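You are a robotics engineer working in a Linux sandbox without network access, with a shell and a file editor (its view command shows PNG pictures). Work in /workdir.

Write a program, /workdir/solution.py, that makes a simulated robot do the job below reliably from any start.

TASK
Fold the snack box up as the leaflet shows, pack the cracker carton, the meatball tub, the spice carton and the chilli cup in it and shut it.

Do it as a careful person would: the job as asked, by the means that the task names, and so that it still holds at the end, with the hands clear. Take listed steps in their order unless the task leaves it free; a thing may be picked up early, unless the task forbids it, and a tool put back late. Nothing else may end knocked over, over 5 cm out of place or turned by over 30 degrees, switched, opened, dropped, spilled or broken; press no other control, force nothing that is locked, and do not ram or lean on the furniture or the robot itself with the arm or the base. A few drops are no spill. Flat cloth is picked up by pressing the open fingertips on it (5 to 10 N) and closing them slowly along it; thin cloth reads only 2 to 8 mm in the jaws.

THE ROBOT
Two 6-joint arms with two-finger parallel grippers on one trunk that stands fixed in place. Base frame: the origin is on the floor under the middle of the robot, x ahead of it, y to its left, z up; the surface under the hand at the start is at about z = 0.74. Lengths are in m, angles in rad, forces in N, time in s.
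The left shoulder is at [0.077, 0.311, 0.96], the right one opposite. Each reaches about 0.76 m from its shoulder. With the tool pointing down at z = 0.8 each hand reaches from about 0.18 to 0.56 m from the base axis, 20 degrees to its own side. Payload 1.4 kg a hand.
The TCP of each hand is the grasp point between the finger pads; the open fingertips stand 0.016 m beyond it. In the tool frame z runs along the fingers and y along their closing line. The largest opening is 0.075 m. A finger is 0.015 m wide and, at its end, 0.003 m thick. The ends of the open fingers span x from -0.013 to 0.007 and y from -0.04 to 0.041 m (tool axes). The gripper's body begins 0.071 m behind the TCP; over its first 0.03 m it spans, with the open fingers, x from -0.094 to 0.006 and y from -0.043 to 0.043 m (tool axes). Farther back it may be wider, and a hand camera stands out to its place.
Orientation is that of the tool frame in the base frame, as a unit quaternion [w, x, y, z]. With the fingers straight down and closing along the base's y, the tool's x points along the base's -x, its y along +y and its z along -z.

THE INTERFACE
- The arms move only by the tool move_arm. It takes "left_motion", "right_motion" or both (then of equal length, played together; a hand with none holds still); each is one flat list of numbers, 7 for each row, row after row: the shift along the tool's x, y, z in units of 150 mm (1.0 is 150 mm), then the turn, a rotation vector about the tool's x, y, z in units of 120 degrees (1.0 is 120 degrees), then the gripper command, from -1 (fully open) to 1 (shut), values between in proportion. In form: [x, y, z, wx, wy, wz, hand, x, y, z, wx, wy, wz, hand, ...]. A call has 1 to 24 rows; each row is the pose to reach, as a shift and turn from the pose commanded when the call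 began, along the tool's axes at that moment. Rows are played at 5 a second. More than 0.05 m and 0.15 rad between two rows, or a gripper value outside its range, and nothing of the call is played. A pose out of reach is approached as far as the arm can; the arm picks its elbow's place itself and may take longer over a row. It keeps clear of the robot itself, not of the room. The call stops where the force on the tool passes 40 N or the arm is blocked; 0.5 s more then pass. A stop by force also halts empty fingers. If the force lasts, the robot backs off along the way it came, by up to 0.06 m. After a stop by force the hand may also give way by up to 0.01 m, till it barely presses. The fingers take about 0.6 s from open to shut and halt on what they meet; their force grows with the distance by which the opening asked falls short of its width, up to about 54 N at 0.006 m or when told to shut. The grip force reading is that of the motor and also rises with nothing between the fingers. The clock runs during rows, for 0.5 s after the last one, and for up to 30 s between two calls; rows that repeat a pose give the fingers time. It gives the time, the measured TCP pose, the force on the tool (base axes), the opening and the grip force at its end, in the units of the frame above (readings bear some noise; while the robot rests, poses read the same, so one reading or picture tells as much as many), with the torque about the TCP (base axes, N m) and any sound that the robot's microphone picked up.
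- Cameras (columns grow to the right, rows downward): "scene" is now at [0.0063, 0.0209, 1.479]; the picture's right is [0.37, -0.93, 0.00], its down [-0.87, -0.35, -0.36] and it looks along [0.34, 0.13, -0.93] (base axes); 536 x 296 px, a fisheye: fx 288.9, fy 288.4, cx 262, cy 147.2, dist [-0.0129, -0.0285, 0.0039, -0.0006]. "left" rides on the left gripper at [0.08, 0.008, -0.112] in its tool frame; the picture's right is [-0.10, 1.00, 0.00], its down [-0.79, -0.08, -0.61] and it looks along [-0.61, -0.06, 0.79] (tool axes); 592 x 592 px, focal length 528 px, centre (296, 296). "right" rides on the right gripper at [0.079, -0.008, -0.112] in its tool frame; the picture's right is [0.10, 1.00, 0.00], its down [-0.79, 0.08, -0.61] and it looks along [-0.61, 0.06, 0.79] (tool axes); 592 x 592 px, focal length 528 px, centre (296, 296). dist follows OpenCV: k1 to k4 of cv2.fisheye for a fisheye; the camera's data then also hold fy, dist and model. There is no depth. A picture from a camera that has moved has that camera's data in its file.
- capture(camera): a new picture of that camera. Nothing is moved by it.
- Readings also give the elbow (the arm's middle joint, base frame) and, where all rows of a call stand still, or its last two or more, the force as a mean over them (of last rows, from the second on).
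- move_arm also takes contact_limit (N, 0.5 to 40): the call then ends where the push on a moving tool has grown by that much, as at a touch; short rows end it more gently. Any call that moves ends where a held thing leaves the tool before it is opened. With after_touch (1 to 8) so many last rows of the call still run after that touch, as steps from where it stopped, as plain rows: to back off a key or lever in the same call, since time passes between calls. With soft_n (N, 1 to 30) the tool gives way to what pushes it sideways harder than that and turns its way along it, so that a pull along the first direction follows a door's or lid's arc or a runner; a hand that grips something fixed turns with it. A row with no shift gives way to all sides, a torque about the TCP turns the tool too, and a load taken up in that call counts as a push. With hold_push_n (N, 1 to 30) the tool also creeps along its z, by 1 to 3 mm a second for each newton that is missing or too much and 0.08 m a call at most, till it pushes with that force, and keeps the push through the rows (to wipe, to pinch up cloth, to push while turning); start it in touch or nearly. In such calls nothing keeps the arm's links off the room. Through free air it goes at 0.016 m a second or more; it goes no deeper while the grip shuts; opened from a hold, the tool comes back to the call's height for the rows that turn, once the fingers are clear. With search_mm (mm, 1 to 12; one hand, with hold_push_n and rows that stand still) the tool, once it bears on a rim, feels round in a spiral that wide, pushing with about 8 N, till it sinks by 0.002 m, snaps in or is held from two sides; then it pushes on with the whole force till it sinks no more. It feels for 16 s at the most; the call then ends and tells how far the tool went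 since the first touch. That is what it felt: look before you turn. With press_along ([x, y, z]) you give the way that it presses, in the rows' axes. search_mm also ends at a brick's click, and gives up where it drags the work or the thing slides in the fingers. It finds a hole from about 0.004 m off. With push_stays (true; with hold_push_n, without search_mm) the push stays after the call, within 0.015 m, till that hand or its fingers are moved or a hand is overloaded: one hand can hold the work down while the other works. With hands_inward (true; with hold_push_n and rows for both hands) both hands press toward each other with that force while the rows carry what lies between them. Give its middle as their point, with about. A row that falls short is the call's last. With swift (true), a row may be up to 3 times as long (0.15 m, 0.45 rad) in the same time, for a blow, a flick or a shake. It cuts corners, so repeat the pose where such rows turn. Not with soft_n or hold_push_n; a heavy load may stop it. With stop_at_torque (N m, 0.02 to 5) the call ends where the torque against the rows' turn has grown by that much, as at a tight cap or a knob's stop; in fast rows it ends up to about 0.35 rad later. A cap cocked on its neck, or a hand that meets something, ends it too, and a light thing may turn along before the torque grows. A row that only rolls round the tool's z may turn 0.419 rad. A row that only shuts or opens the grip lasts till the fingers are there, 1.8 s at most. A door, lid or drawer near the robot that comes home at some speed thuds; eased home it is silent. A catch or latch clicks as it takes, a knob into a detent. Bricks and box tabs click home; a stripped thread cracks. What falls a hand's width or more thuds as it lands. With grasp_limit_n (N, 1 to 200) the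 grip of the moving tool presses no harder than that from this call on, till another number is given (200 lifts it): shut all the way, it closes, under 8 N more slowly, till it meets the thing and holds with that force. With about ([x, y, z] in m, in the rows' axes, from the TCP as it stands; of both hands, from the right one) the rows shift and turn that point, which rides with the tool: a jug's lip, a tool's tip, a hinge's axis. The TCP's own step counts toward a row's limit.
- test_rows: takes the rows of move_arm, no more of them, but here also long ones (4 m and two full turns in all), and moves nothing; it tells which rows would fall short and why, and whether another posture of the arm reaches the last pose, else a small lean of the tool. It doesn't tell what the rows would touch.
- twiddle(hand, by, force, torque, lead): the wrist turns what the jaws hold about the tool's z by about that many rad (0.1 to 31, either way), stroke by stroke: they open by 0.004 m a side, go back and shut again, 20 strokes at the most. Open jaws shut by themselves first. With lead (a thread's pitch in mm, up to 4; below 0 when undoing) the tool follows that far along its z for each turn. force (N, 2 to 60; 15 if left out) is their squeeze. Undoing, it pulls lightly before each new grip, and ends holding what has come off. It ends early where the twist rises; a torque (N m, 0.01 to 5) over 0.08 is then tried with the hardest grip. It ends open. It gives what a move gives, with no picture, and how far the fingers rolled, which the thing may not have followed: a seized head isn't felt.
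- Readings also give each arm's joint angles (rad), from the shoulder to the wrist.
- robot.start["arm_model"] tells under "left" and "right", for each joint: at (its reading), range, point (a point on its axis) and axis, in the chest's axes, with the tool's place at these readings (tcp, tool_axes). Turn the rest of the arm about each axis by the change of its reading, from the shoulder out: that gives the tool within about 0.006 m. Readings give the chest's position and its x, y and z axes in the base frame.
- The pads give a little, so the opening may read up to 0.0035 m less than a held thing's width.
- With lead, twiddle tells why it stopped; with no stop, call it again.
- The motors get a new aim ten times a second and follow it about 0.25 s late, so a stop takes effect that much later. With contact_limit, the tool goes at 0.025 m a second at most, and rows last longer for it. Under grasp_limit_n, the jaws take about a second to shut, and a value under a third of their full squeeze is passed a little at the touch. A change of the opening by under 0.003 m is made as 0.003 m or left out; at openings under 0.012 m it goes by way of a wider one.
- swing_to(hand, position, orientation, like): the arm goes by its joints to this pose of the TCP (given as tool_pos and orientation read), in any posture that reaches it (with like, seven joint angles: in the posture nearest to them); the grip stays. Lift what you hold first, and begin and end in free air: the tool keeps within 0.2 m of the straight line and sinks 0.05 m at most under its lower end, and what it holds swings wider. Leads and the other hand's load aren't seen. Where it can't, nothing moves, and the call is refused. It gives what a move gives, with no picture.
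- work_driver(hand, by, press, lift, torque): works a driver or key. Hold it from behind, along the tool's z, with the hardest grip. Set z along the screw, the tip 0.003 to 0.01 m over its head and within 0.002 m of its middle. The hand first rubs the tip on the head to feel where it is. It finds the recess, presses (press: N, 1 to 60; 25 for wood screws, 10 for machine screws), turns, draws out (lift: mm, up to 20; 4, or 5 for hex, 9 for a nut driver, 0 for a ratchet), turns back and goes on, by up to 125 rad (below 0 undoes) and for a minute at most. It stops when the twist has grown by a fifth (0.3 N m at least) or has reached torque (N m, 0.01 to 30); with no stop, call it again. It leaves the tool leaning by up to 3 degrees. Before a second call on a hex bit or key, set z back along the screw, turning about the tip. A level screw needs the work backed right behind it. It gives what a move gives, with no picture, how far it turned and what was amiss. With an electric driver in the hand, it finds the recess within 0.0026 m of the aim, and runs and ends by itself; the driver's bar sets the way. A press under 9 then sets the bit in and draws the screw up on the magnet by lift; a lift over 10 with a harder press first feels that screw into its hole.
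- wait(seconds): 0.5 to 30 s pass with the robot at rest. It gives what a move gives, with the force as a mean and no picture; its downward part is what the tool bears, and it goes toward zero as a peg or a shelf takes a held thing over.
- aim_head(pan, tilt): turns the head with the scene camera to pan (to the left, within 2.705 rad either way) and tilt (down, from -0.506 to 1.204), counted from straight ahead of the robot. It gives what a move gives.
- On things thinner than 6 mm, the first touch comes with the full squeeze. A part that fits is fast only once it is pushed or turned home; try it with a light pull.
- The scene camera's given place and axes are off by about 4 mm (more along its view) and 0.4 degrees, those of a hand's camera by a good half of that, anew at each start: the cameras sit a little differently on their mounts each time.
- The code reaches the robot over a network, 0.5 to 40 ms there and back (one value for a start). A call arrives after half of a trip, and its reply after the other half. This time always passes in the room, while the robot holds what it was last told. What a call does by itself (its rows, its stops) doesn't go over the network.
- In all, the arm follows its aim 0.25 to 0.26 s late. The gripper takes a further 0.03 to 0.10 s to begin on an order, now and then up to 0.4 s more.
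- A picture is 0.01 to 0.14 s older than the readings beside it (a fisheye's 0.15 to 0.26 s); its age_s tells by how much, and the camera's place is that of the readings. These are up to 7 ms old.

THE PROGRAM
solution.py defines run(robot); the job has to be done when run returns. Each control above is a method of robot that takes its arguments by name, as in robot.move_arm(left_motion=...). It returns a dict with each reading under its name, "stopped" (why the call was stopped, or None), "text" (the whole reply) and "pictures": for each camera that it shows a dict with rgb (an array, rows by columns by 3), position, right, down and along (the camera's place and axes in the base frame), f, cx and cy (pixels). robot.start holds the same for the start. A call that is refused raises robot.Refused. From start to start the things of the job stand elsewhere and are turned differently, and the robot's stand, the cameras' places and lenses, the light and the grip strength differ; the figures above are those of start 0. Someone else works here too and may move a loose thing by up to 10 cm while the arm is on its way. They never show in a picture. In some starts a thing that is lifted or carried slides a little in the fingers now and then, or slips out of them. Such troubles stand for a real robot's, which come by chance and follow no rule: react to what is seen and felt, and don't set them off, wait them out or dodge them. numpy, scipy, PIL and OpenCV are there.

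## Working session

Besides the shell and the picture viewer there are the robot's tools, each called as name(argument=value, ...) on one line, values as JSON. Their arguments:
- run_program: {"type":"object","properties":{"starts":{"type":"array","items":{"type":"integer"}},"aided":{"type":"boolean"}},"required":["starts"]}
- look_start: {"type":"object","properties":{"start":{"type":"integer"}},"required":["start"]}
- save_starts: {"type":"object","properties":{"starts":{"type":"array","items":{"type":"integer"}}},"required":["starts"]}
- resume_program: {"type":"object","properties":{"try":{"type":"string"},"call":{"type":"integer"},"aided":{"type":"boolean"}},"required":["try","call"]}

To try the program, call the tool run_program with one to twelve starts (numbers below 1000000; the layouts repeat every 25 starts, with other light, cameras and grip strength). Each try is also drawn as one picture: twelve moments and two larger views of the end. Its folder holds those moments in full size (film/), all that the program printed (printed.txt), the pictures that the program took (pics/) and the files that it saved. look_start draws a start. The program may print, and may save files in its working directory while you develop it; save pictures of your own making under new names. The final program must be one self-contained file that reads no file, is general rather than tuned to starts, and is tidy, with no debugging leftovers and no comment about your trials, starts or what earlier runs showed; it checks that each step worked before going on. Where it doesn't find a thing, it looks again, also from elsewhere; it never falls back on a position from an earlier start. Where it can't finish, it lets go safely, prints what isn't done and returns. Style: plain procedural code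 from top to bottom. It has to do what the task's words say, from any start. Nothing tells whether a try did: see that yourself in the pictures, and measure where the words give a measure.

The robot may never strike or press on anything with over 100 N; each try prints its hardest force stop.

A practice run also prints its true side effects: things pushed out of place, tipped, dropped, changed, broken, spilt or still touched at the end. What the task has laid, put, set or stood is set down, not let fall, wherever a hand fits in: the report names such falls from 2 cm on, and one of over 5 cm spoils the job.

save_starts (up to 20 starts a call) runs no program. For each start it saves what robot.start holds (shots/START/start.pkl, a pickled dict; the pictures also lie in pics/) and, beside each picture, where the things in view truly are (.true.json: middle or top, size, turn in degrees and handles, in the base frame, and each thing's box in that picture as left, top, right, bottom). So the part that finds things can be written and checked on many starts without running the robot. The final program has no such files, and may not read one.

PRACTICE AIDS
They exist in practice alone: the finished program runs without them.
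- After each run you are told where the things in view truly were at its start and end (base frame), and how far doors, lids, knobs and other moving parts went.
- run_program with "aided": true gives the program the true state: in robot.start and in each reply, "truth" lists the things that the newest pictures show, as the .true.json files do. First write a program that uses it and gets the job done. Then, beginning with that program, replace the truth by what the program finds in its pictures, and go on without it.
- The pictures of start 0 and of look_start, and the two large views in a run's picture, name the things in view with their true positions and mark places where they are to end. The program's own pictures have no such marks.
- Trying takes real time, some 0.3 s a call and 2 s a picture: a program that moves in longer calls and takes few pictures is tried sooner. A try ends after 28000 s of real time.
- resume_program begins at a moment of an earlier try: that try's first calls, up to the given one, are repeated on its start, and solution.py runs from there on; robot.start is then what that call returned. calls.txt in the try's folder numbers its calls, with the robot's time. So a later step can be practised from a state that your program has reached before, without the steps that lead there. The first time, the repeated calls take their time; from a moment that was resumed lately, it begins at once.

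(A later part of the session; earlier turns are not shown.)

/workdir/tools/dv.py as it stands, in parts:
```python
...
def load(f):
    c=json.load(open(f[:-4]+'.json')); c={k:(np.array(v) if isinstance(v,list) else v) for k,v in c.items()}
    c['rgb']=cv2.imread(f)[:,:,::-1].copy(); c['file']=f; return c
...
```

View /workdir/tmp/a.png

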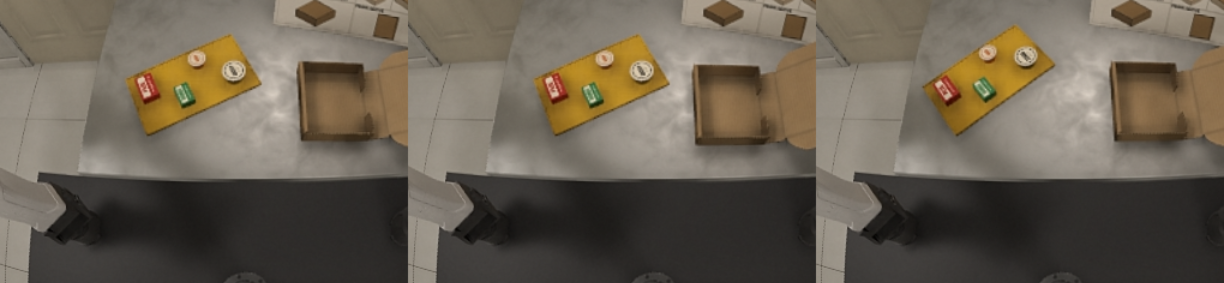

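```bash
cd /workdir; python3 - <<'E'
import pickle
L=pickle.load(open('/workdir/runs/102_start0/log.pkl','rb'))
for e in L:
    if 619<=e['n']<=630: print(e['n'],e['name'],e['where'].split('>')[-3:],[[round(1000*x) for x in e[h+'_tool_pos']] for h in('left','right') if h+'_tool_pos' in e],e['truth']['meatball tub']['centre'][:2],e['truth']['cracker carton']['centre'][:2],list(e['args']))
E
ls runs/102_start0/pics | grep png | awk -F_ '$1>=664 && $1<=683' | tr '\n' ' '
```

```text
619 move_arm ['raise_lid:252', 'let_go:67'] [[347, -70, 800], [329, -364, 968]] [0.452, 0.028] [0.411, 0.238] ['left_motion']
620 move_arm ['find_box:126', 'park:13', 'swing:109'] [[249, 510, 997], [330, -364, 968]] [0.452, 0.028] [0.411, 0.238] ['left_motion']
621 move_arm ['find_box:126', 'park:13', 'swing:109'] [[249, 510, 998], [216, -576, 993]] [0.452, 0.028] [0.411, 0.238] ['right_motion']
622 capture ['look:189', 'find_box:127', 'snap:31'] [] [0.452, 0.028] [0.411, 0.238] ['camera']
623 move_arm ['measure:174', 'snap_from:53', 'set_jaws:305'] [[250, 510, 998], [215, -576, 994]] [0.452, 0.028] [0.411, 0.238] ['right_motion']
624 move_arm ['measure:174', 'snap_from:55', 'swing:109'] [[250, 510, 998], [346, -415, 923]] [0.452, 0.028] [0.411, 0.238] ['right_motion']
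625 move_arm ['measure:174', 'snap_from:55', 'swing:109'] [[250, 510, 998], [346, -414, 923]] [0.452, 0.028] [0.411, 0.238] ['right_motion']
626 capture ['measure:174', 'snap_from:58', 'snap:31'] [] [0.452, 0.028] [0.411, 0.238] ['camera']
627 move_arm ['measure:174', 'snap_from:55', 'swing:109'] [[250, 511, 998], [309, -168, 871]] [0.494, 0.088] [0.405, 0.28] ['right_motion']
628 capture ['measure:174', 'snap_from:58', 'snap:31'] [] [0.494, 0.088] [0.405, 0.28] ['camera']
629 move_arm ['take:104', 'arrive:16', 'set_jaws:305'] [[250, 511, 998], [310, -169, 870]] [0.494, 0.088] [0.405, 0.28] ['right_motion']
630 move_arm ['take:104', 'arrive:17', 'swing:109'] [[250, 511, 998], [494, -65, 834]] [0.494, 0.088] [0.405, 0.28] ['right_motion']
667_scene.png 671_right.png 673_right.png 676_right.png 683_scene.png 
```

```bash
cd /workdir; python3 tools/lv.py 102 15 930 975 BW,L,LF,Wf,Wn | cut -c1-165 | awk 'NR>7 && (NR%2 || NR>20)' | head -26; python3 tools/lv.py 102 23 943 951 BW,L,LF,Wf,Wn | cut -c1-165
```

```text
941 149>lower_lid |r -13 -134 20 (-3 1 -1) F 0.1 -0.5 0.4 w8.0 g0 | BW=32 L=40 LF=56 Wf=91 Wn=91 b 373 -175 3
943 149>shove:349 |l 8 76 52 (-0 1 -0) F 0.0 -0.8 -12.1 w0.0 g0 |r -13 -120 27 (-3 -3 1) F 1.4 3.9 -2.1 w8.0 g0 | BW=44 L=39 LF=56 Wf=91 Wn=91 b 373 -173 3
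945 149>shove:349 |l 8 76 52 (-1 0 -0) F 0.1 -1.0 -12.1 w0.0 g0 |r -13 -113 33 (-3 1 3) F 1.0 3.1 -1.9 w8.1 g1 | BW=57 L=39 LF=56 Wf=91 Wn=91 b 373 -173 3
947 149>shove:349 |l 8 76 52 (-0 1 -0) F 0.1 -1.0 -12.2 w0.0 g0 |r -12 -104 38 (-2 1 0) F 1.2 2.2 -0.9 w8.0 g0 | BW=68 L=39 LF=56 Wf=91 Wn=91 b 373 -173 3
949 149>shove:349 |l 8 76 52 (-1 0 -0) F 0.1 -0.6 -12.0 w0.0 g0 |r -12 -95 40 (-2 1 -2) F -0.1 1.0 0.1 w8.0 g0 | BW=80 L=39 LF=56 Wf=91 Wn=91 b 373 -173 3
951 149>shove:349 |l 8 76 52 (-1 0 -0) F 0.1 -0.6 -11.9 w0.0 g0 |r -12 -86 42 (-2 -1 -3) F 1.0 2.0 -0.5 w7.8 g0 | BW=90 L=39 LF=56 Wf=91 Wn=91 b 373 -173 3
953 149>lower_lid |l 8 76 52 (-1 1 -0) F 0.0 -0.6 -11.9 w0.0 g0 |r -10 -94 31 (-0 -9 -9) F -0.3 2.4 -0.7 w34.9 g0 | BW=90 L=54 LF=55 Wf=91 Wn=91 b 373 -173 3
954 149>lower_lid |l 8 76 52 (-1 1 -0) F 0.0 -0.6 -11.9 w0.0 g0 |r -12 -87 33 (-2 -2 -7) F -0.8 0.0 0.5 w49.8 g0 | BW=90 L=59 LF=55 Wf=91 Wn=91 b 373 -173 3
955 149>lower_lid |l 8 77 52 (-1 1 -0) F -0.0 -0.6 -11.9 w0.0 g0 |r -14 -86 33 (-4 -1 -6) F -0.9 -0.4 1.4 w59.9 g0 | BW=90 L=63 LF=55 Wf=91 Wn=91 b 373 -173 3
956 149>lower_lid |l 8 76 52 (-1 1 -0) F 0.0 -0.6 -12.1 w0.0 g0 |r -14 -87 36 (-4 -2 -4) F 0.3 1.3 -2.1 w62.9 g0 | BW=90 L=66 LF=55 Wf=91 Wn=91 b 373 -173 3
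957 149>lower_lid |r -14 -82 37 (-2 3 2) F -0.2 0.8 0.5 w63.0 g1 | BW=90 L=64 LF=55 Wf=91 Wn=91 b 373 -173 3
958 149>lower_lid |l -14 111 99 (-2 1 -1) F 0.2 -0.2 0.1 w0.0 g0 | BW=90 L=64 LF=55 Wf=91 Wn=91 b 373 -172 3
959 149>work:327 |l -10 92 97 (2 0 3) F 0.3 -1.6 -0.9 w0.0 g0 |r -14 -82 36 (-2 3 1) F -0.5 -0.1 1.0 w62.9 g0 | BW=90 L=65 LF=58 Wf=91 Wn=91 b 373 -172 3
960 149>work:327 |l -11 91 95 (1 -1 1) F 0.0 -0.9 -0.7 w0.0 g0 |r -13 -84 36 (-1 1 1) F -0.1 0.1 0.2 w62.9 g0 | BW=88 L=68 LF=58 Wf=91 Wn=91 b 373 -172 3
961 149>work:327 |l -12 87 84 (0 3 -2) F -0.1 -1.5 -0.8 w0.0 g0 |r -13 -84 36 (-1 1 1) F -0.0 0.1 0.4 w62.9 g0 | BW=85 L=72 LF=66 Wf=91 Wn=91 b 373 -172 3
962 149>work:327 |l -13 85 84 (-1 1 -2) F -0.2 -1.4 -0.6 w0.0 g0 |r -12 -85 35 (-0 -0 0) F -0.0 0.3 0.1 w63.0 g0 | BW=85 L=72 LF=68 Wf=91 Wn=91 b 373 -172 3
963 149>work:327 |l -13 77 79 (-1 3 -2) F -0.1 -2.3 -1.0 w0.0 g0 |r -12 -84 35 (-0 1 0) F -0.0 0.1 0.4 w63.0 g0 | BW=85 L=72 LF=82 Wf=91 Wn=91 b 373 -172 3
964 149>work:327 |l -13 76 79 (-1 2 -2) F -0.2 -2.6 -0.9 w0.0 g0 |r -12 -86 36 (0 -1 1) F 0.4 0.8 -0.7 w63.0 g0 | BW=85 L=72 LF=83 Wf=91 Wn=91 b 373 -172 3
965 149>work:327 |l -15 66 77 (-3 2 -1) F -0.3 -2.4 -0.6 w0.0 g0 |r -11 -84 36 (1 1 1) F 0.6 0.9 -1.0 w63.0 g0 | BW=85 L=72 LF=100 Wf=91 Wn=91 b 373 -172 3
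966 149>work:327 |l -15 65 77 (-3 1 -1) F -0.1 -2.4 -0.6 w0.0 g0 |r -11 -86 36 (1 -1 1) F 0.5 1.2 -1.3 w63.0 g0 | BW=85 L=72 LF=100 Wf=91 Wn=91 b 373 -173 3
967 149>work:327 |l -14 64 78 (-2 0 0) F -0.1 -2.2 -0.5 w0.0 g0 |r -12 -84 35 (0 1 0) F 0.3 0.9 -1.0 w63.0 g1 | BW=85 L=72 LF=101 Wf=91 Wn=91 b 373 -173 3
968 149>work:327 |l -15 60 72 (-3 6 -4) F 0.1 -3.8 -1.4 w0.0 g0 |r -11 -86 36 (1 -1 1) F 0.5 1.4 -1.8 w63.0 g0 | BW=85 L=72 LF=108 Wf=91 Wn=91 b 373 -173 3
969 149>work:327 |l -15 57 71 (-3 3 -5) F -0.0 -3.2 -0.7 w0.0 g0 |r -12 -84 35 (0 1 -0) F 0.1 1.0 -0.9 w63.1 g1 | BW=85 L=72 LF=113 Wf=91 Wn=91 b 373 -173 3
970 149>work:327 |l -15 57 72 (-3 3 -4) F -0.1 -3.0 -0.1 w0.0 g0 |r -11 -85 35 (1 0 0) F -0.2 0.9 -0.5 w63.1 g1 | BW=85 L=72 LF=113 Wf=91 Wn=91 b 373 -173 3
971 149>work:327 |l -15 56 72 (-3 2 -4) F -0.0 -2.7 0.2 w0.0 g0 |r -11 -85 35 (1 0 0) F -0.5 0.6 0.1 w63.1 g1 | BW=85 L=72 LF=114 Wf=91 Wn=91 b 373 -173 3
972 149>work:327 |l -13 53 69 (-1 0 2) F -0.0 -3.1 -0.4 w0.0 g0 |r -12 -85 35 (0 -0 0) F -0.6 0.7 -0.1 w63.0 g0 | BW=85 L=72 LF=118 Wf=91 Wn=91 b 373 -173 3
943 149>shove:349 |l 7 79 48 (-1 -0 -0) F 0.2 -1.2 -12.8 w0.0 g0 |r -11 -109 36 (-1 5 6) F 0.2 1.9 -1.9 w8.3 g1 | BW=63 L=53 LF=59 Wf=87 Wn=90 b 373 -176 3
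944 149>shove:349 |l 7 80 49 (-0 1 0) F -0.0 -1.0 -12.8 w0.0 g0 |r -11 -108 37 (-1 2 3) F 0.2 2.1 -1.3 w8.3 g0 | BW=65 L=53 LF=59 Wf=87 Wn=90 b 373 -176 3
945 149>shove:349 |l 7 79 48 (-0 0 -0) F 0.0 -0.8 -12.5 w0.0 g0 |r -11 -105 38 (-1 1 1) F -0.3 1.5 0.0 w8.3 g0 | BW=68 L=53 LF=59 Wf=87 Wn=90 b 373 -176 3
946 149>shove:349 |l 7 80 48 (-0 0 -0) F 0.2 -1.3 -12.7 w0.0 g0 |r -11 -100 40 (-1 1 -0) F -0.4 1.0 0.3 w8.3 g0 | BW=75 L=53 LF=59 Wf=87 Wn=90 b 373 -176 3
947 149>shove:349 |l 7 80 48 (-1 1 0) F -0.1 -0.6 -12.6 w0.0 g0 |r -10 -95 42 (-0 1 -0) F -0.4 0.9 -0.0 w8.3 g0 | BW=81 L=53 LF=59 Wf=87 Wn=90 b 373 -176 3
948 149>shove:349 |l 7 80 48 (-0 0 -0) F 0.2 -1.3 -12.6 w0.0 g0 |r -10 -90 45 (0 1 1) F 0.3 1.6 -1.0 w8.3 g0 | BW=84 L=55 LF=59 Wf=87 Wn=90 b 373 -176 3
949 149>shove:349 |l 7 83 46 (-0 4 -3) F -0.1 -1.6 -12.5 w0.7 g4 |r -10 -85 46 (0 0 1) F -0.7 0.7 0.2 w8.3 g0 | BW=90 L=55 LF=59 Wf=87 Wn=90 b 373 -176 3
950 149>lower_lid |l -10 112 3 w0.0 g0 |r -10 -82 49 w20.1 g0 | BW=62 L=60 LF=59 Wf=87 Wn=90 b 374 -155 2
```

```bash
cd /workdir && wc -l src/*.py
```

```text
  373 src/a_arm.py
  130 src/b_box.py
  109 src/c_route.py
  255 src/d_see.py
  191 src/e_look.py
   76 src/f_survey.py
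  122 src/g_hold.py
  266 src/h_fold.py
  196 src/i_pack.py
   55 src/j_shut.py
  166 src/k_job.py
 1939 total
```

```bash
cd /workdir && cat src/a_arm.py src/b_box.py
```

```text
"""Fold the snack box as its leaflet shows, pack the four goods in it and shut it.

Lengths are in mm, angles in degrees (joint angles in rad), forces in N.
The box frame has its origin under the middle of the box's base, y toward the front wall and z up.
"""
import re

import cv2
import numpy as np
from scipy.spatial import KDTree
from scipy.spatial.transform import Rotation

HANDS = ("left", "right")
OTHER = {"left": "right", "right": "left"}
S = {}  # the robot, its last readings and all that has been measured so far


class Trouble(Exception):
    """A step that could not be done."""


# ------------------------------------------------------------------ frames

X, Y, Z = np.eye(3)


def vec(*values):
    return np.array(values, float)


def unit(v):
    return v / np.maximum(np.linalg.norm(v, axis=-1, keepdims=True), 1e-9)


def spin(rotvec):
    return cv2.Rodrigues(np.array(rotvec, float))[0]


def unspin(matrix):
    return Rotation.from_matrix(matrix).as_rotvec()


def rot(axis, degrees):
    return spin(np.radians(degrees) * np.asarray(axis, float))


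def heading(degrees):
    return vec(np.cos(np.radians(degrees)), np.sin(np.radians(degrees)), 0)


def bearing(v):
    return np.degrees(np.arctan2(v[1], v[0]))


def wrap(degrees, period=360):
    return (degrees + period / 2) % period - period / 2


# ------------------------------------------------------------------ arm model

SIDE = {"left": 1, "right": -1}
JOINT_LOW = vec(-2.57, -1.52, 0.35, -1.52, 0.05, -2.04)
JOINT_HIGH = vec(3.0, 2.04, 3.04, 1.52, 3.09, 2.04)
JOINT_POINTS = vec([60, 0, -40.9], [80, 0, 0], [80, 0, 264], [325, 0, 324], [399, 0, 324], [434.4, 0, 324])
LINK_MASS = vec(0, 1.47, 0.98, 0.47, 0.40, 0.6)
LINK_MIDDLE = vec([60, 0, 0], [80, 0, 130], [200, 0, 320], [380, 0, 375], [400, 0, 324], [480, 0, 315])
STIFFNESS = vec(80, 80, 80, 10, 10, 10)  # N m per rad
USUAL_LAG = np.radians([0.2, 0.65, 0.45, 0.45, 0.45, 0.4])  # by which friction holds a joint back
MOST_SHIFT = 84  # with its command much farther off than this, the arm counts as blocked
DOWN = np.diag([-1.0, 1, -1])
FINGER_END = 16  # beyond the TCP
OPEN = 75


def shoulder(hand):
    return vec(60, 300 * SIDE[hand], 960)


def links(hand, q):
    """Joint points, joint axes, link frames, TCP and tool axes at these joint angles."""
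    s = SIDE[hand]
    turn, shift = np.eye(3), vec(0, 300 * s, 960)
    points, axes, frames = [], [], []
    for point, axis, angle in zip(JOINT_POINTS, (-s * Z, Y, Y, Y, s * Z, -s * X), q - vec(0, 0, 1, 0, 1, 0) * np.pi / 2):
        points.append(turn @ point + shift)
        axes.append(turn @ axis)
        turn = turn @ spin(axis * angle)
        shift = points[-1] - turn @ point
        frames.append((turn, shift))
    return np.array(points), np.array(axes), frames, turn @ vec(565.4, 0, 280) + shift, turn @ rot(Y, 90)


def joints_at(hand, tcp, axes):
    """Joint angles for a tool pose; the elbow comes out straight where the pose is too far away."""
    s = SIDE[hand]
    wrist = tcp - axes @ vec(44, 0, 166.4) - shoulder(hand)
    yaw = np.arctan2(wrist[1], wrist[0])
    local = spin(-yaw * Z) @ axes
    sway = np.arcsin(np.clip(local[1, 2], -1, 1))
    pitch = (np.arctan2(-local[2, 2], local[0, 2]) + np.pi / 2) % (2 * np.pi) - np.pi / 2
    out, up = np.hypot(*wrist[:2]) - 20 - 74 * np.cos(pitch), wrist[2] + 74 * np.sin(pitch)
    far, upper, fore = np.hypot(out, up), 264, np.hypot(245, 60)
    elbow = np.pi - np.arccos(np.clip((upper**2 + fore**2 - far**2) / (2 * upper * fore), -1, 1)) + np.arctan2(60, 245)
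    lift = np.arctan2(out, up) - np.arccos(np.clip((upper**2 + far**2 - fore**2) / (2 * upper * far), -1, 1))
    rest = (spin(pitch * Y) @ spin(sway * Z)).T @ local
    roll = np.arctan2(rest[2, 1], rest[1, 1])
    return vec(-s * yaw, lift, elbow, pitch - lift - elbow + np.pi / 2, np.pi / 2 + s * sway, -s * roll)


def weight_torques(hand, q):
    points, axes, frames, _, _ = links(hand, q)
    middles = np.array([turn @ middle + shift for (turn, shift), middle in zip(frames, LINK_MIDDLE)])
    return vec(*[axes[j] @ np.cross(LINK_MASS[j:] @ (middles[j:] - points[j]), -0.00981 * Z) for j in range(6)])


def true_pose(hand, q, errors=None):
    """Where the tool truly is. errors: joint offsets, joint flex, the base's shift and turn."""
    e = S["errors"][hand] if errors is None else errors
    tcp, axes = links(hand, q + e[0:6] + e[6:12] * weight_torques(hand, q))[3:]
    tilt = spin(e[15:18])
    return shoulder(hand) + tilt @ (tcp - shoulder(hand)) + e[12:15], tilt @ axes


def true_joints(hand, tcp, axes):
    """The joint readings at which the tool truly has this pose."""
    e = S["errors"][hand]
    back = spin(-e[15:18])
    q = joints_at(hand, shoulder(hand) + back @ (tcp - e[12:15] - shoulder(hand)), back @ axes) - e[0:6]
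    return q - e[6:12] * weight_torques(hand, q)


# ------------------------------------------------------------------ moving
#
# An aim tells where a fingertip is to be: the middle between the fingertips (finger 0), or the
# inner edge of the one on the tool's +y or -y side (finger 1 or -1), and with what force it pushes.
# The jaws are told to shut by squeeze beyond the width that they are expected to have.


def aim(tip, axes, width=0, finger=0, force=(0, 0, 0), squeeze=0):
    return {"tip": vec(*tip), "axes": axes, "width": width, "finger": finger, "force": vec(*force), "squeeze": squeeze}


def tip_offset(width, finger):
    return vec(0, finger * width / 2, FINGER_END)


def tcp_of(goal):
    return goal["tip"] - goal["axes"] @ tip_offset(goal["width"], goal["finger"])


def joints_for(hand, goal):
    return true_joints(hand, tcp_of(goal), goal["axes"])


def spare(hand, goal):
    """How far (rad) the arm stays from its limits at this aim."""
    q = joints_for(hand, goal)
    return min((q - JOINT_LOW).min(), (JOINT_HIGH - q).min(), (q[2] - JOINT_LOW[2]) / 2)


def read_pose(hand):
    w, *xyz = S["reply"][hand + "_orientation"]
    return 1000 * vec(*S["reply"][hand + "_tool_pos"]), Rotation.from_quat([*xyz, w]).as_matrix()


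def read_joints(hand):
    return joints_at(hand, *read_pose(hand))


def read_width(hand):
    return 1000 * S["reply"][hand + "_gripper_width"]


def read_tip(hand, finger=0):
    tcp, axes = true_pose(hand, read_joints(hand))
    return tcp + axes @ tip_offset(read_width(hand), finger)


def leverage(hand, q, width, finger):
    """Joint torques per newton at the fingertip."""
    points, axes, _, tcp, tool = links(hand, q)
    return np.cross(axes, tcp + tool @ tip_offset(width, finger) - points) / 1000


def read_push(hand, finger=0):
    """The force that the fingertip exerts, from how far the soft joints trail their command."""
    q, trust = read_joints(hand), vec(1, 0.7, 1, 8, 8, 8)
    torques = STIFFNESS * (joints_at(hand, *S["sent"][hand]) - S["sense"][hand] * S["lag"][hand] - q)
    return np.linalg.lstsq(leverage(hand, q, read_width(hand), finger) * trust[:, None], torques * trust, rcond=None)[0]


def call(name, **arguments):
    try:
        reply = getattr(S["robot"], name)(**arguments)
    except S["robot"].Refused as refusal:
        raise Trouble(name + " was refused: " + str(refusal)) from refusal
    if "left_tool_pos" in reply:
        S["reply"] = reply
        S["clicks"] += "".join(re.findall(r"heard:.*", reply["text"])).count("click")
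    return reply


def adopt(hand, width):
    """Make the pose at which the arm stands its command."""
    S["sent"][hand], S["sense"][hand] = read_pose(hand), np.zeros(6)
    tcp, axes = true_pose(hand, read_joints(hand))
    S["aim"][hand] = aim(tcp + FINGER_END * axes[:, 2], axes, width)
    try:
        call("swing_to", hand=hand, position=S["reply"][hand + "_tool_pos"], orientation=S["reply"][hand + "_orientation"])
    except Trouble:
        pass


def steps(start, goals, step, turn):
    """The aims from start through the goals, at most step and turn apart."""
    way = []
    for goal in goals:
        first = tcp_of(start) + start["axes"] @ tip_offset(start["width"], goal["finger"])
        about = unspin(start["axes"].T @ goal["axes"])
        far = max(np.linalg.norm(goal["tip"] - first), np.linalg.norm(tcp_of(goal) - tcp_of(start)))
        pushed = np.linalg.norm(goal["force"] - start["force"])
        count = int(np.ceil(max(far / step, np.degrees(np.linalg.norm(about)) / turn, pushed / 5, 0.01) - 1e-3))
        for t in np.arange(1, count + 1) / count:
            way.append(aim(first + t * (goal["tip"] - first), start["axes"] @ spin(t * about),
                           start["width"] + t * (goal["width"] - start["width"]), goal["finger"],
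                           start["force"] + t * (goal["force"] - start["force"]), goal["squeeze"]))
        start = goal
    return way


def nearest_joints(hand, goal):
    """Joint angles for an aim; where the wrist is at its end, the fingertip keeps its place and the tool its lean less."""
    q = joints_for(hand, goal)
    while ((q < JOINT_LOW) | (q > JOINT_HIGH))[3:].any():
        q[3:] += np.clip(np.clip(q, JOINT_LOW + 1e-3, JOINT_HIGH - 1e-3) - q, -0.03, 0.03)[3:]
        tcp, axes = true_pose(hand, q)
        miss = goal["tip"] - tcp - axes @ tip_offset(goal["width"], goal["finger"])
        q[:3] += np.linalg.lstsq(1000 * leverage(hand, q, goal["width"], goal["finger"])[:3].T, miss, rcond=0.1)[0]
    return q


def commands(hand, way):
    """Tool poses to command along the way, led on by what friction and the wanted force take from the joints."""
    poses, before = [], read_joints(hand)
    most = MOST_SHIFT - np.clip(np.linalg.norm(true_pose(hand, before)[0] - tcp_of(S["aim"][hand])) - 5, 0, 30)
    for goal in way:
        q = nearest_joints(hand, goal)
        S["sense"][hand] = np.clip(S["sense"][hand] + (q - before) / vec(1, 1, 1, 2, 2, 2) / 0.0006, -1, 1)
        load = leverage(hand, q, goal["width"], goal["finger"]) @ goal["force"] / STIFFNESS
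        load /= max(1, np.linalg.norm(links(hand, q + load)[3] - links(hand, q)[3]) / most)
        while abs(load).max() > 0.005 and trunk_room(hand, q + load, goal["width"]) < 12:
            load *= 0.9
        poses.append(links(hand, np.clip(q + S["sense"][hand] * S["lag"][hand] + load, JOINT_LOW, JOINT_HIGH))[3:])
        before = q
    return poses


def play(ways, persist=3, **options):
    """Take one or both hands along ways of equal length; up to persist times they go on after a slip in the jaws."""
    poses = {hand: [S["sent"][hand]] + commands(hand, way) for hand, way in ways.items()}
    rows, places = [], []
    for i in range(len(next(iter(ways.values())))):
        legs = {hand: (p[i + 1][0] - p[i][0], unspin(p[i][1].T @ p[i + 1][1])) for hand, p in poses.items()}
        count = 1 + int(max(max(np.linalg.norm(shift) / 48, np.linalg.norm(about) / 0.145) for shift, about in legs.values()))
        for t in np.arange(1, count + 1) / count:
            places.append(i)
            rows.append({hand: (poses[hand][i][0] + t * shift, poses[hand][i][1] @ spin(t * about), ways[hand][i])
                         for hand, (shift, about) in legs.items()})
    for first in range(0, len(rows), 24):
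        motions = {hand + "_motion": [] for hand in ways}
        for row in rows[first:first + 24]:
            for hand, (tcp, axes, goal) in row.items():
                origin, frame = S["sent"][hand]
                grip = np.clip(1 - 2 * (goal["width"] - goal["squeeze"]) / OPEN, -1, 1)
                motions[hand + "_motion"] += vec(*((tcp - origin) @ frame / 150), *np.degrees(unspin(frame.T @ axes)) / 120, grip).tolist()
        reply = call("move_arm", **motions, **options)
        stopped = reply["stopped"] or ("out of reach" if "out of reach" in reply["text"] else None)
        if stopped:
            where = re.search(r"stopped in row (\d+)", reply["text"])
            last = first + (int(where[1]) if where else len(rows[first:first + 24])) - 1
            recover({hand: goal for hand, (_, _, goal) in rows[min(last, len(rows) - 1)].items()})
            if persist and "left the tool" in reply["text"]:
                return play({hand: way[places[min(last, len(rows) - 1)]:] for hand, way in ways.items()}, persist - 1, **options)
            raise Trouble("the " + " or ".join(ways) + " arm stopped: " + stopped)
        for hand, (tcp, axes, goal) in row.items():
            S["sent"][hand], S["aim"][hand] = (tcp, axes), goal


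def recover(reached):
    """A stop takes the load off both hands; the one that had no part in it bears on again."""
    bearing_on = {hand: [goal] for hand, goal in S["aim"].items() if hand not in reached and goal["force"].any()}
    for hand in HANDS:
        goal = reached.get(hand, S["aim"][hand])
        adopt(hand, goal["width"] - goal["squeeze"])
    if bearing_on:
        play(bearing_on)


def move(hand, goals, step=25, turn=5.5, rest=0, **options):
    way = steps(S["aim"][hand], goals, step, turn)
    play({hand: way + way[-1:] * rest}, **options)


def set_jaws(hand, width):
    move(hand, [dict(S["aim"][hand], width=width, squeeze=0)], rest=2)


def backed(goal, by, **changes):
    """The aim drawn back along the fingers."""
    return dict(goal, tip=goal["tip"] - by * goal["axes"][:, 2], **changes)


def across(v, goal):
    """What is left of v beside the direction in which the aim pushes."""
    return v - unit(goal["force"]) * (v @ unit(goal["force"]))


def work(ways, firm=6, close=2):
    """Take the soft arms along their ways against what they meet, step by step.

    Each hand pushes as its aim says and, across that, with up to firm more to keep to its way.
    """
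    for left in range(len(next(iter(ways.values()))), 0, -1):
        goals = {hand: way[-left] for hand, way in ways.items()}
        for _ in range(4):
            extra = {hand: across(read_push(hand, goal["finger"]), goal) for hand, goal in goals.items()}
            play({hand: [dict(goal, force=goal["force"] + unit(extra[hand]) * min(firm, np.linalg.norm(extra[hand])))]
                  for hand, goal in goals.items()})
            miss = max(np.linalg.norm(across(read_tip(hand, goal["finger"]) - goal["tip"], goal)) for hand, goal in goals.items())
            if miss < (close if left == 1 else 6):
                break
        S["aim"].update(goals)
        if miss > 14:
            raise Trouble("something is in the " + " or ".join(ways) + " hand's way")


def braced(hand, way):
    """Ways for both hands; the other one stays where it holds the box and takes up half of this one's level push."""
    holding = S["aim"][OTHER[hand]]
    return {hand: way, OTHER[hand]: [dict(holding, force=holding["force"][2] * Z - goal["force"] * [0.5, 0.5, 0]) for goal in way]}


def shove(hand, goals, most, close=4):
    """Push along each aim's force, harder and harder till the fingertip gets there."""
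    need = np.linalg.norm(goals[0]["force"])
    for goal in goals:
        along = unit(goal["force"])
        for _ in range(4):
            play(braced(hand, [dict(goal, force=need * along)]))
            miss = (goal["tip"] - read_tip(hand, goal["finger"])) @ along
            need = np.clip(need + 0.2 * miss, 0.01, most)
            if miss < close:
                break
        if miss > 14:
            raise Trouble("what the " + hand + " hand pushes does not give way")


def lean(toward, by, roll=0):
    """Tool axes with the gripper's body leant toward a bearing; at roll 0 the +y finger is on that side."""
    return rot(Z, toward) @ rot(Y, by) @ rot(Z, roll - 90) @ DOWN


def begin(robot):
    S.update(robot=robot, reply=robot.start, sent={}, aim={}, mount={}, lens={}, things={}, goods={}, calibrated=False, clicks=0, seated=False)
    S["errors"] = {"left": USUAL_ERRORS.copy(), "right": USUAL_ERRORS.copy(), "scene": np.zeros(24)}
    for hand in HANDS:
        (place, axes), (tcp, tool) = picture_pose(robot.start["pictures"][hand]), read_pose(hand)
        S["mount"][hand] = (place - tcp) @ tool, tool.T @ axes
        S["lens"][hand] = {key: robot.start["pictures"][hand][key] for key in ("f", "cx", "cy")}
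    S["lag"] = {hand: USUAL_LAG.copy() for hand in HANDS}
    S["sense"] = {hand: np.zeros(6) for hand in HANDS}
    for hand in HANDS:
        adopt(hand, OPEN)


# ------------------------------------------------------------------ the box

BASE_X, BASE_Y = 91.5, 81.5
EAR_Y, WALL_Y, TOP_Y = 78.2, 130.6, 137.5
WING_X, FLAP_Y = 87.0, 284.0
TABLE, CARD = 740, 3


def mirrored(half):
    return half + [(-x, y) for x, y in half[::-1]]


def panel_table():
    """name: parent, a point of its crease, the way it extends when flat, its outline in the flat blank."""
    table = {
        "base": (None, (0, 0), (0, 1), mirrored([(BASE_X, BASE_Y), (BASE_X, -BASE_Y)])),
        "front wall": ("base", (0, BASE_Y), (0, 1), mirrored([(92.9, WALL_Y), (92.9, BASE_Y)])),
        "wall top": ("front wall", (0, WALL_Y), (0, 1), mirrored([(88.5, TOP_Y), (88.9, WALL_Y)])),
        "inner wall": ("wall top", (0, TOP_Y), (0, 1), mirrored(
            [(34, 183.5), (35, 186.5), (67.5, 186.5), (68.5, 183.5), (85.7, 183.5), (88.5, TOP_Y)])),
        "back wall": ("base", (0, -BASE_Y), (0, -1), mirrored([(BASE_X, -BASE_Y), (BASE_X, -WALL_Y)])),
        "lid": ("back wall", (0, -WALL_Y), (0, -1), mirrored([(WING_X, -WALL_Y), (WING_X, -FLAP_Y)])),
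        "flap": ("lid", (0, -FLAP_Y), (0, -1), mirrored([(82.1, -FLAP_Y), (70.4, -324.7)])),
    }
    for end, s in ENDS.items():
        for name, parent, crease, out, outline in (
                (" side", "base", (BASE_X, 0), (1, 0),
                 [(BASE_X, EAR_Y), (140.4, EAR_Y), (140.4, -EAR_Y), (BASE_X, -EAR_Y)]),
                (" front ear", end + " side", (0, EAR_Y), (0, 1),
                 [(94.7, EAR_Y), (94.7, 137.3), (128.4, 137.3), (138.5, 117.1), (138.4, EAR_Y)]),
                (" back ear", end + " side", (0, -EAR_Y), (0, -1),
                 [(138.4, -EAR_Y), (138.5, -115), (128.4, -135.1), (94.6, -135.1), (94.6, -EAR_Y)]),
                (" wing", "lid", (WING_X, 0), (1, 0),
                 [(WING_X, -137.1), (99.3, -141), (110.3, -152), (119.3, -165.6), (127.8, -182.5), (127.8, -261.5),
                  (WING_X, -277.5)])):
            table[end + name] = (parent, (s * crease[0], crease[1]), (s * out[0], out[1]),
                                 [(s * x, y) for x, y in outline[::s]])
    return table


ENDS = {"far": 1, "near": -1}
PANELS = panel_table()
CREASES = list(PANELS)[1:]
ROLLED = {"front wall": 90, "wall top": 81, "inner wall": 98}
GAPING = {"back wall": 25, "lid": 40, "flap": 55}
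SHUT = {"back wall": 88, "lid": 94, "flap": 85}


def family(name):
    """The panel and all that hang on it."""
    return [name] + [member for child in CREASES if PANELS[child][0] == name for member in family(child)]


def curled(curl):
    """How the two creases of the front wall's roll share this angle when nothing presses on them."""
    top = np.interp(curl, (0, 80), (0, 54))
    return {"wall top": top, "inner wall": curl - top}


def is_rolled():
    return bool(S["angles"]["inner wall"] > 90)


def is_shut():
    return S["angles"]["back wall"] > 80 and S["angles"]["back wall"] + S["angles"]["lid"] > 174


def is_locked(name):
    return is_rolled() and (name in ROLLED or "front ear" in name)


def panel_frames(angles):
    """For each panel, the turn and shift that take the flat blank's points to their place in the box frame."""
    frames = {"base": (np.eye(3), np.zeros(3))}
    for name in CREASES:
        parent, crease, out, _ = PANELS[name]
        turn, shift = frames[parent]
        fold, pivot = rot(np.cross([*out, 0], Z), angles[name]), vec(*crease, CARD / 2)
        frames[name] = turn @ fold, shift + turn @ (pivot - fold @ pivot)
    return frames


def on_panel(name, point, changes=None):
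    """Box-frame place of a point of the flat blank, as the box stands or with some angles changed."""
    turn, shift = panel_frames({**S["angles"], **(changes or {})})[name]
    return turn @ np.array(point, float) + shift


def from_box(points):
    x, y, yaw = S["box"]
    return vec(x, y, TABLE) + np.array(points, float) @ rot(Z, yaw).T


def to_box(points):
    x, y, yaw = S["box"]
    return (points - vec(x, y, TABLE)) @ rot(Z, yaw)


def at(tip, axes, width=0, finger=0, force=(0, 0, 0), squeeze=0):
    """An aim given in the box frame."""
    turn = rot(Z, S["box"][2])
    return aim(from_box(tip), turn @ axes, width, finger, turn @ vec(*force), squeeze)


def moved(goal, by, **changes):
    """The aim shifted in the box frame."""
    return dict(goal, tip=goal["tip"] + rot(Z, S["box"][2]) @ vec(*by), **changes)


def tilted(x, y):
    """Tool axes leant toward +x and +y by these angles, the jaws closing along y."""
    along = -unit(vec(np.tan(np.radians(x)), np.tan(np.radians(y)), 1))
    return facing(along, np.cross(along, unit(np.cross(Y, along))))


def facing(along, closing):
    """Tool axes from the direction of the fingers and that of the +y finger."""
    return np.c_[np.cross(closing, along), closing, along]


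def pinching(grip, changes=None, width=2, force=(0, 0, 0)):
    """The aim that has the jaws round a panel; at the card's own width they pinch it.

    grip: the panel and, on the flat blank, the fingertips' place, their bearing and whether the +y finger is on top.
    """
    name, point, pointing, upper = grip
    turn, shift = panel_frames({**S["angles"], **(changes or {})})[name]
    return at(turn @ vec(*point, CARD / 2) + shift, turn @ facing(heading(pointing), upper * Z), width, 0, force, 4 * (width == 2))
```

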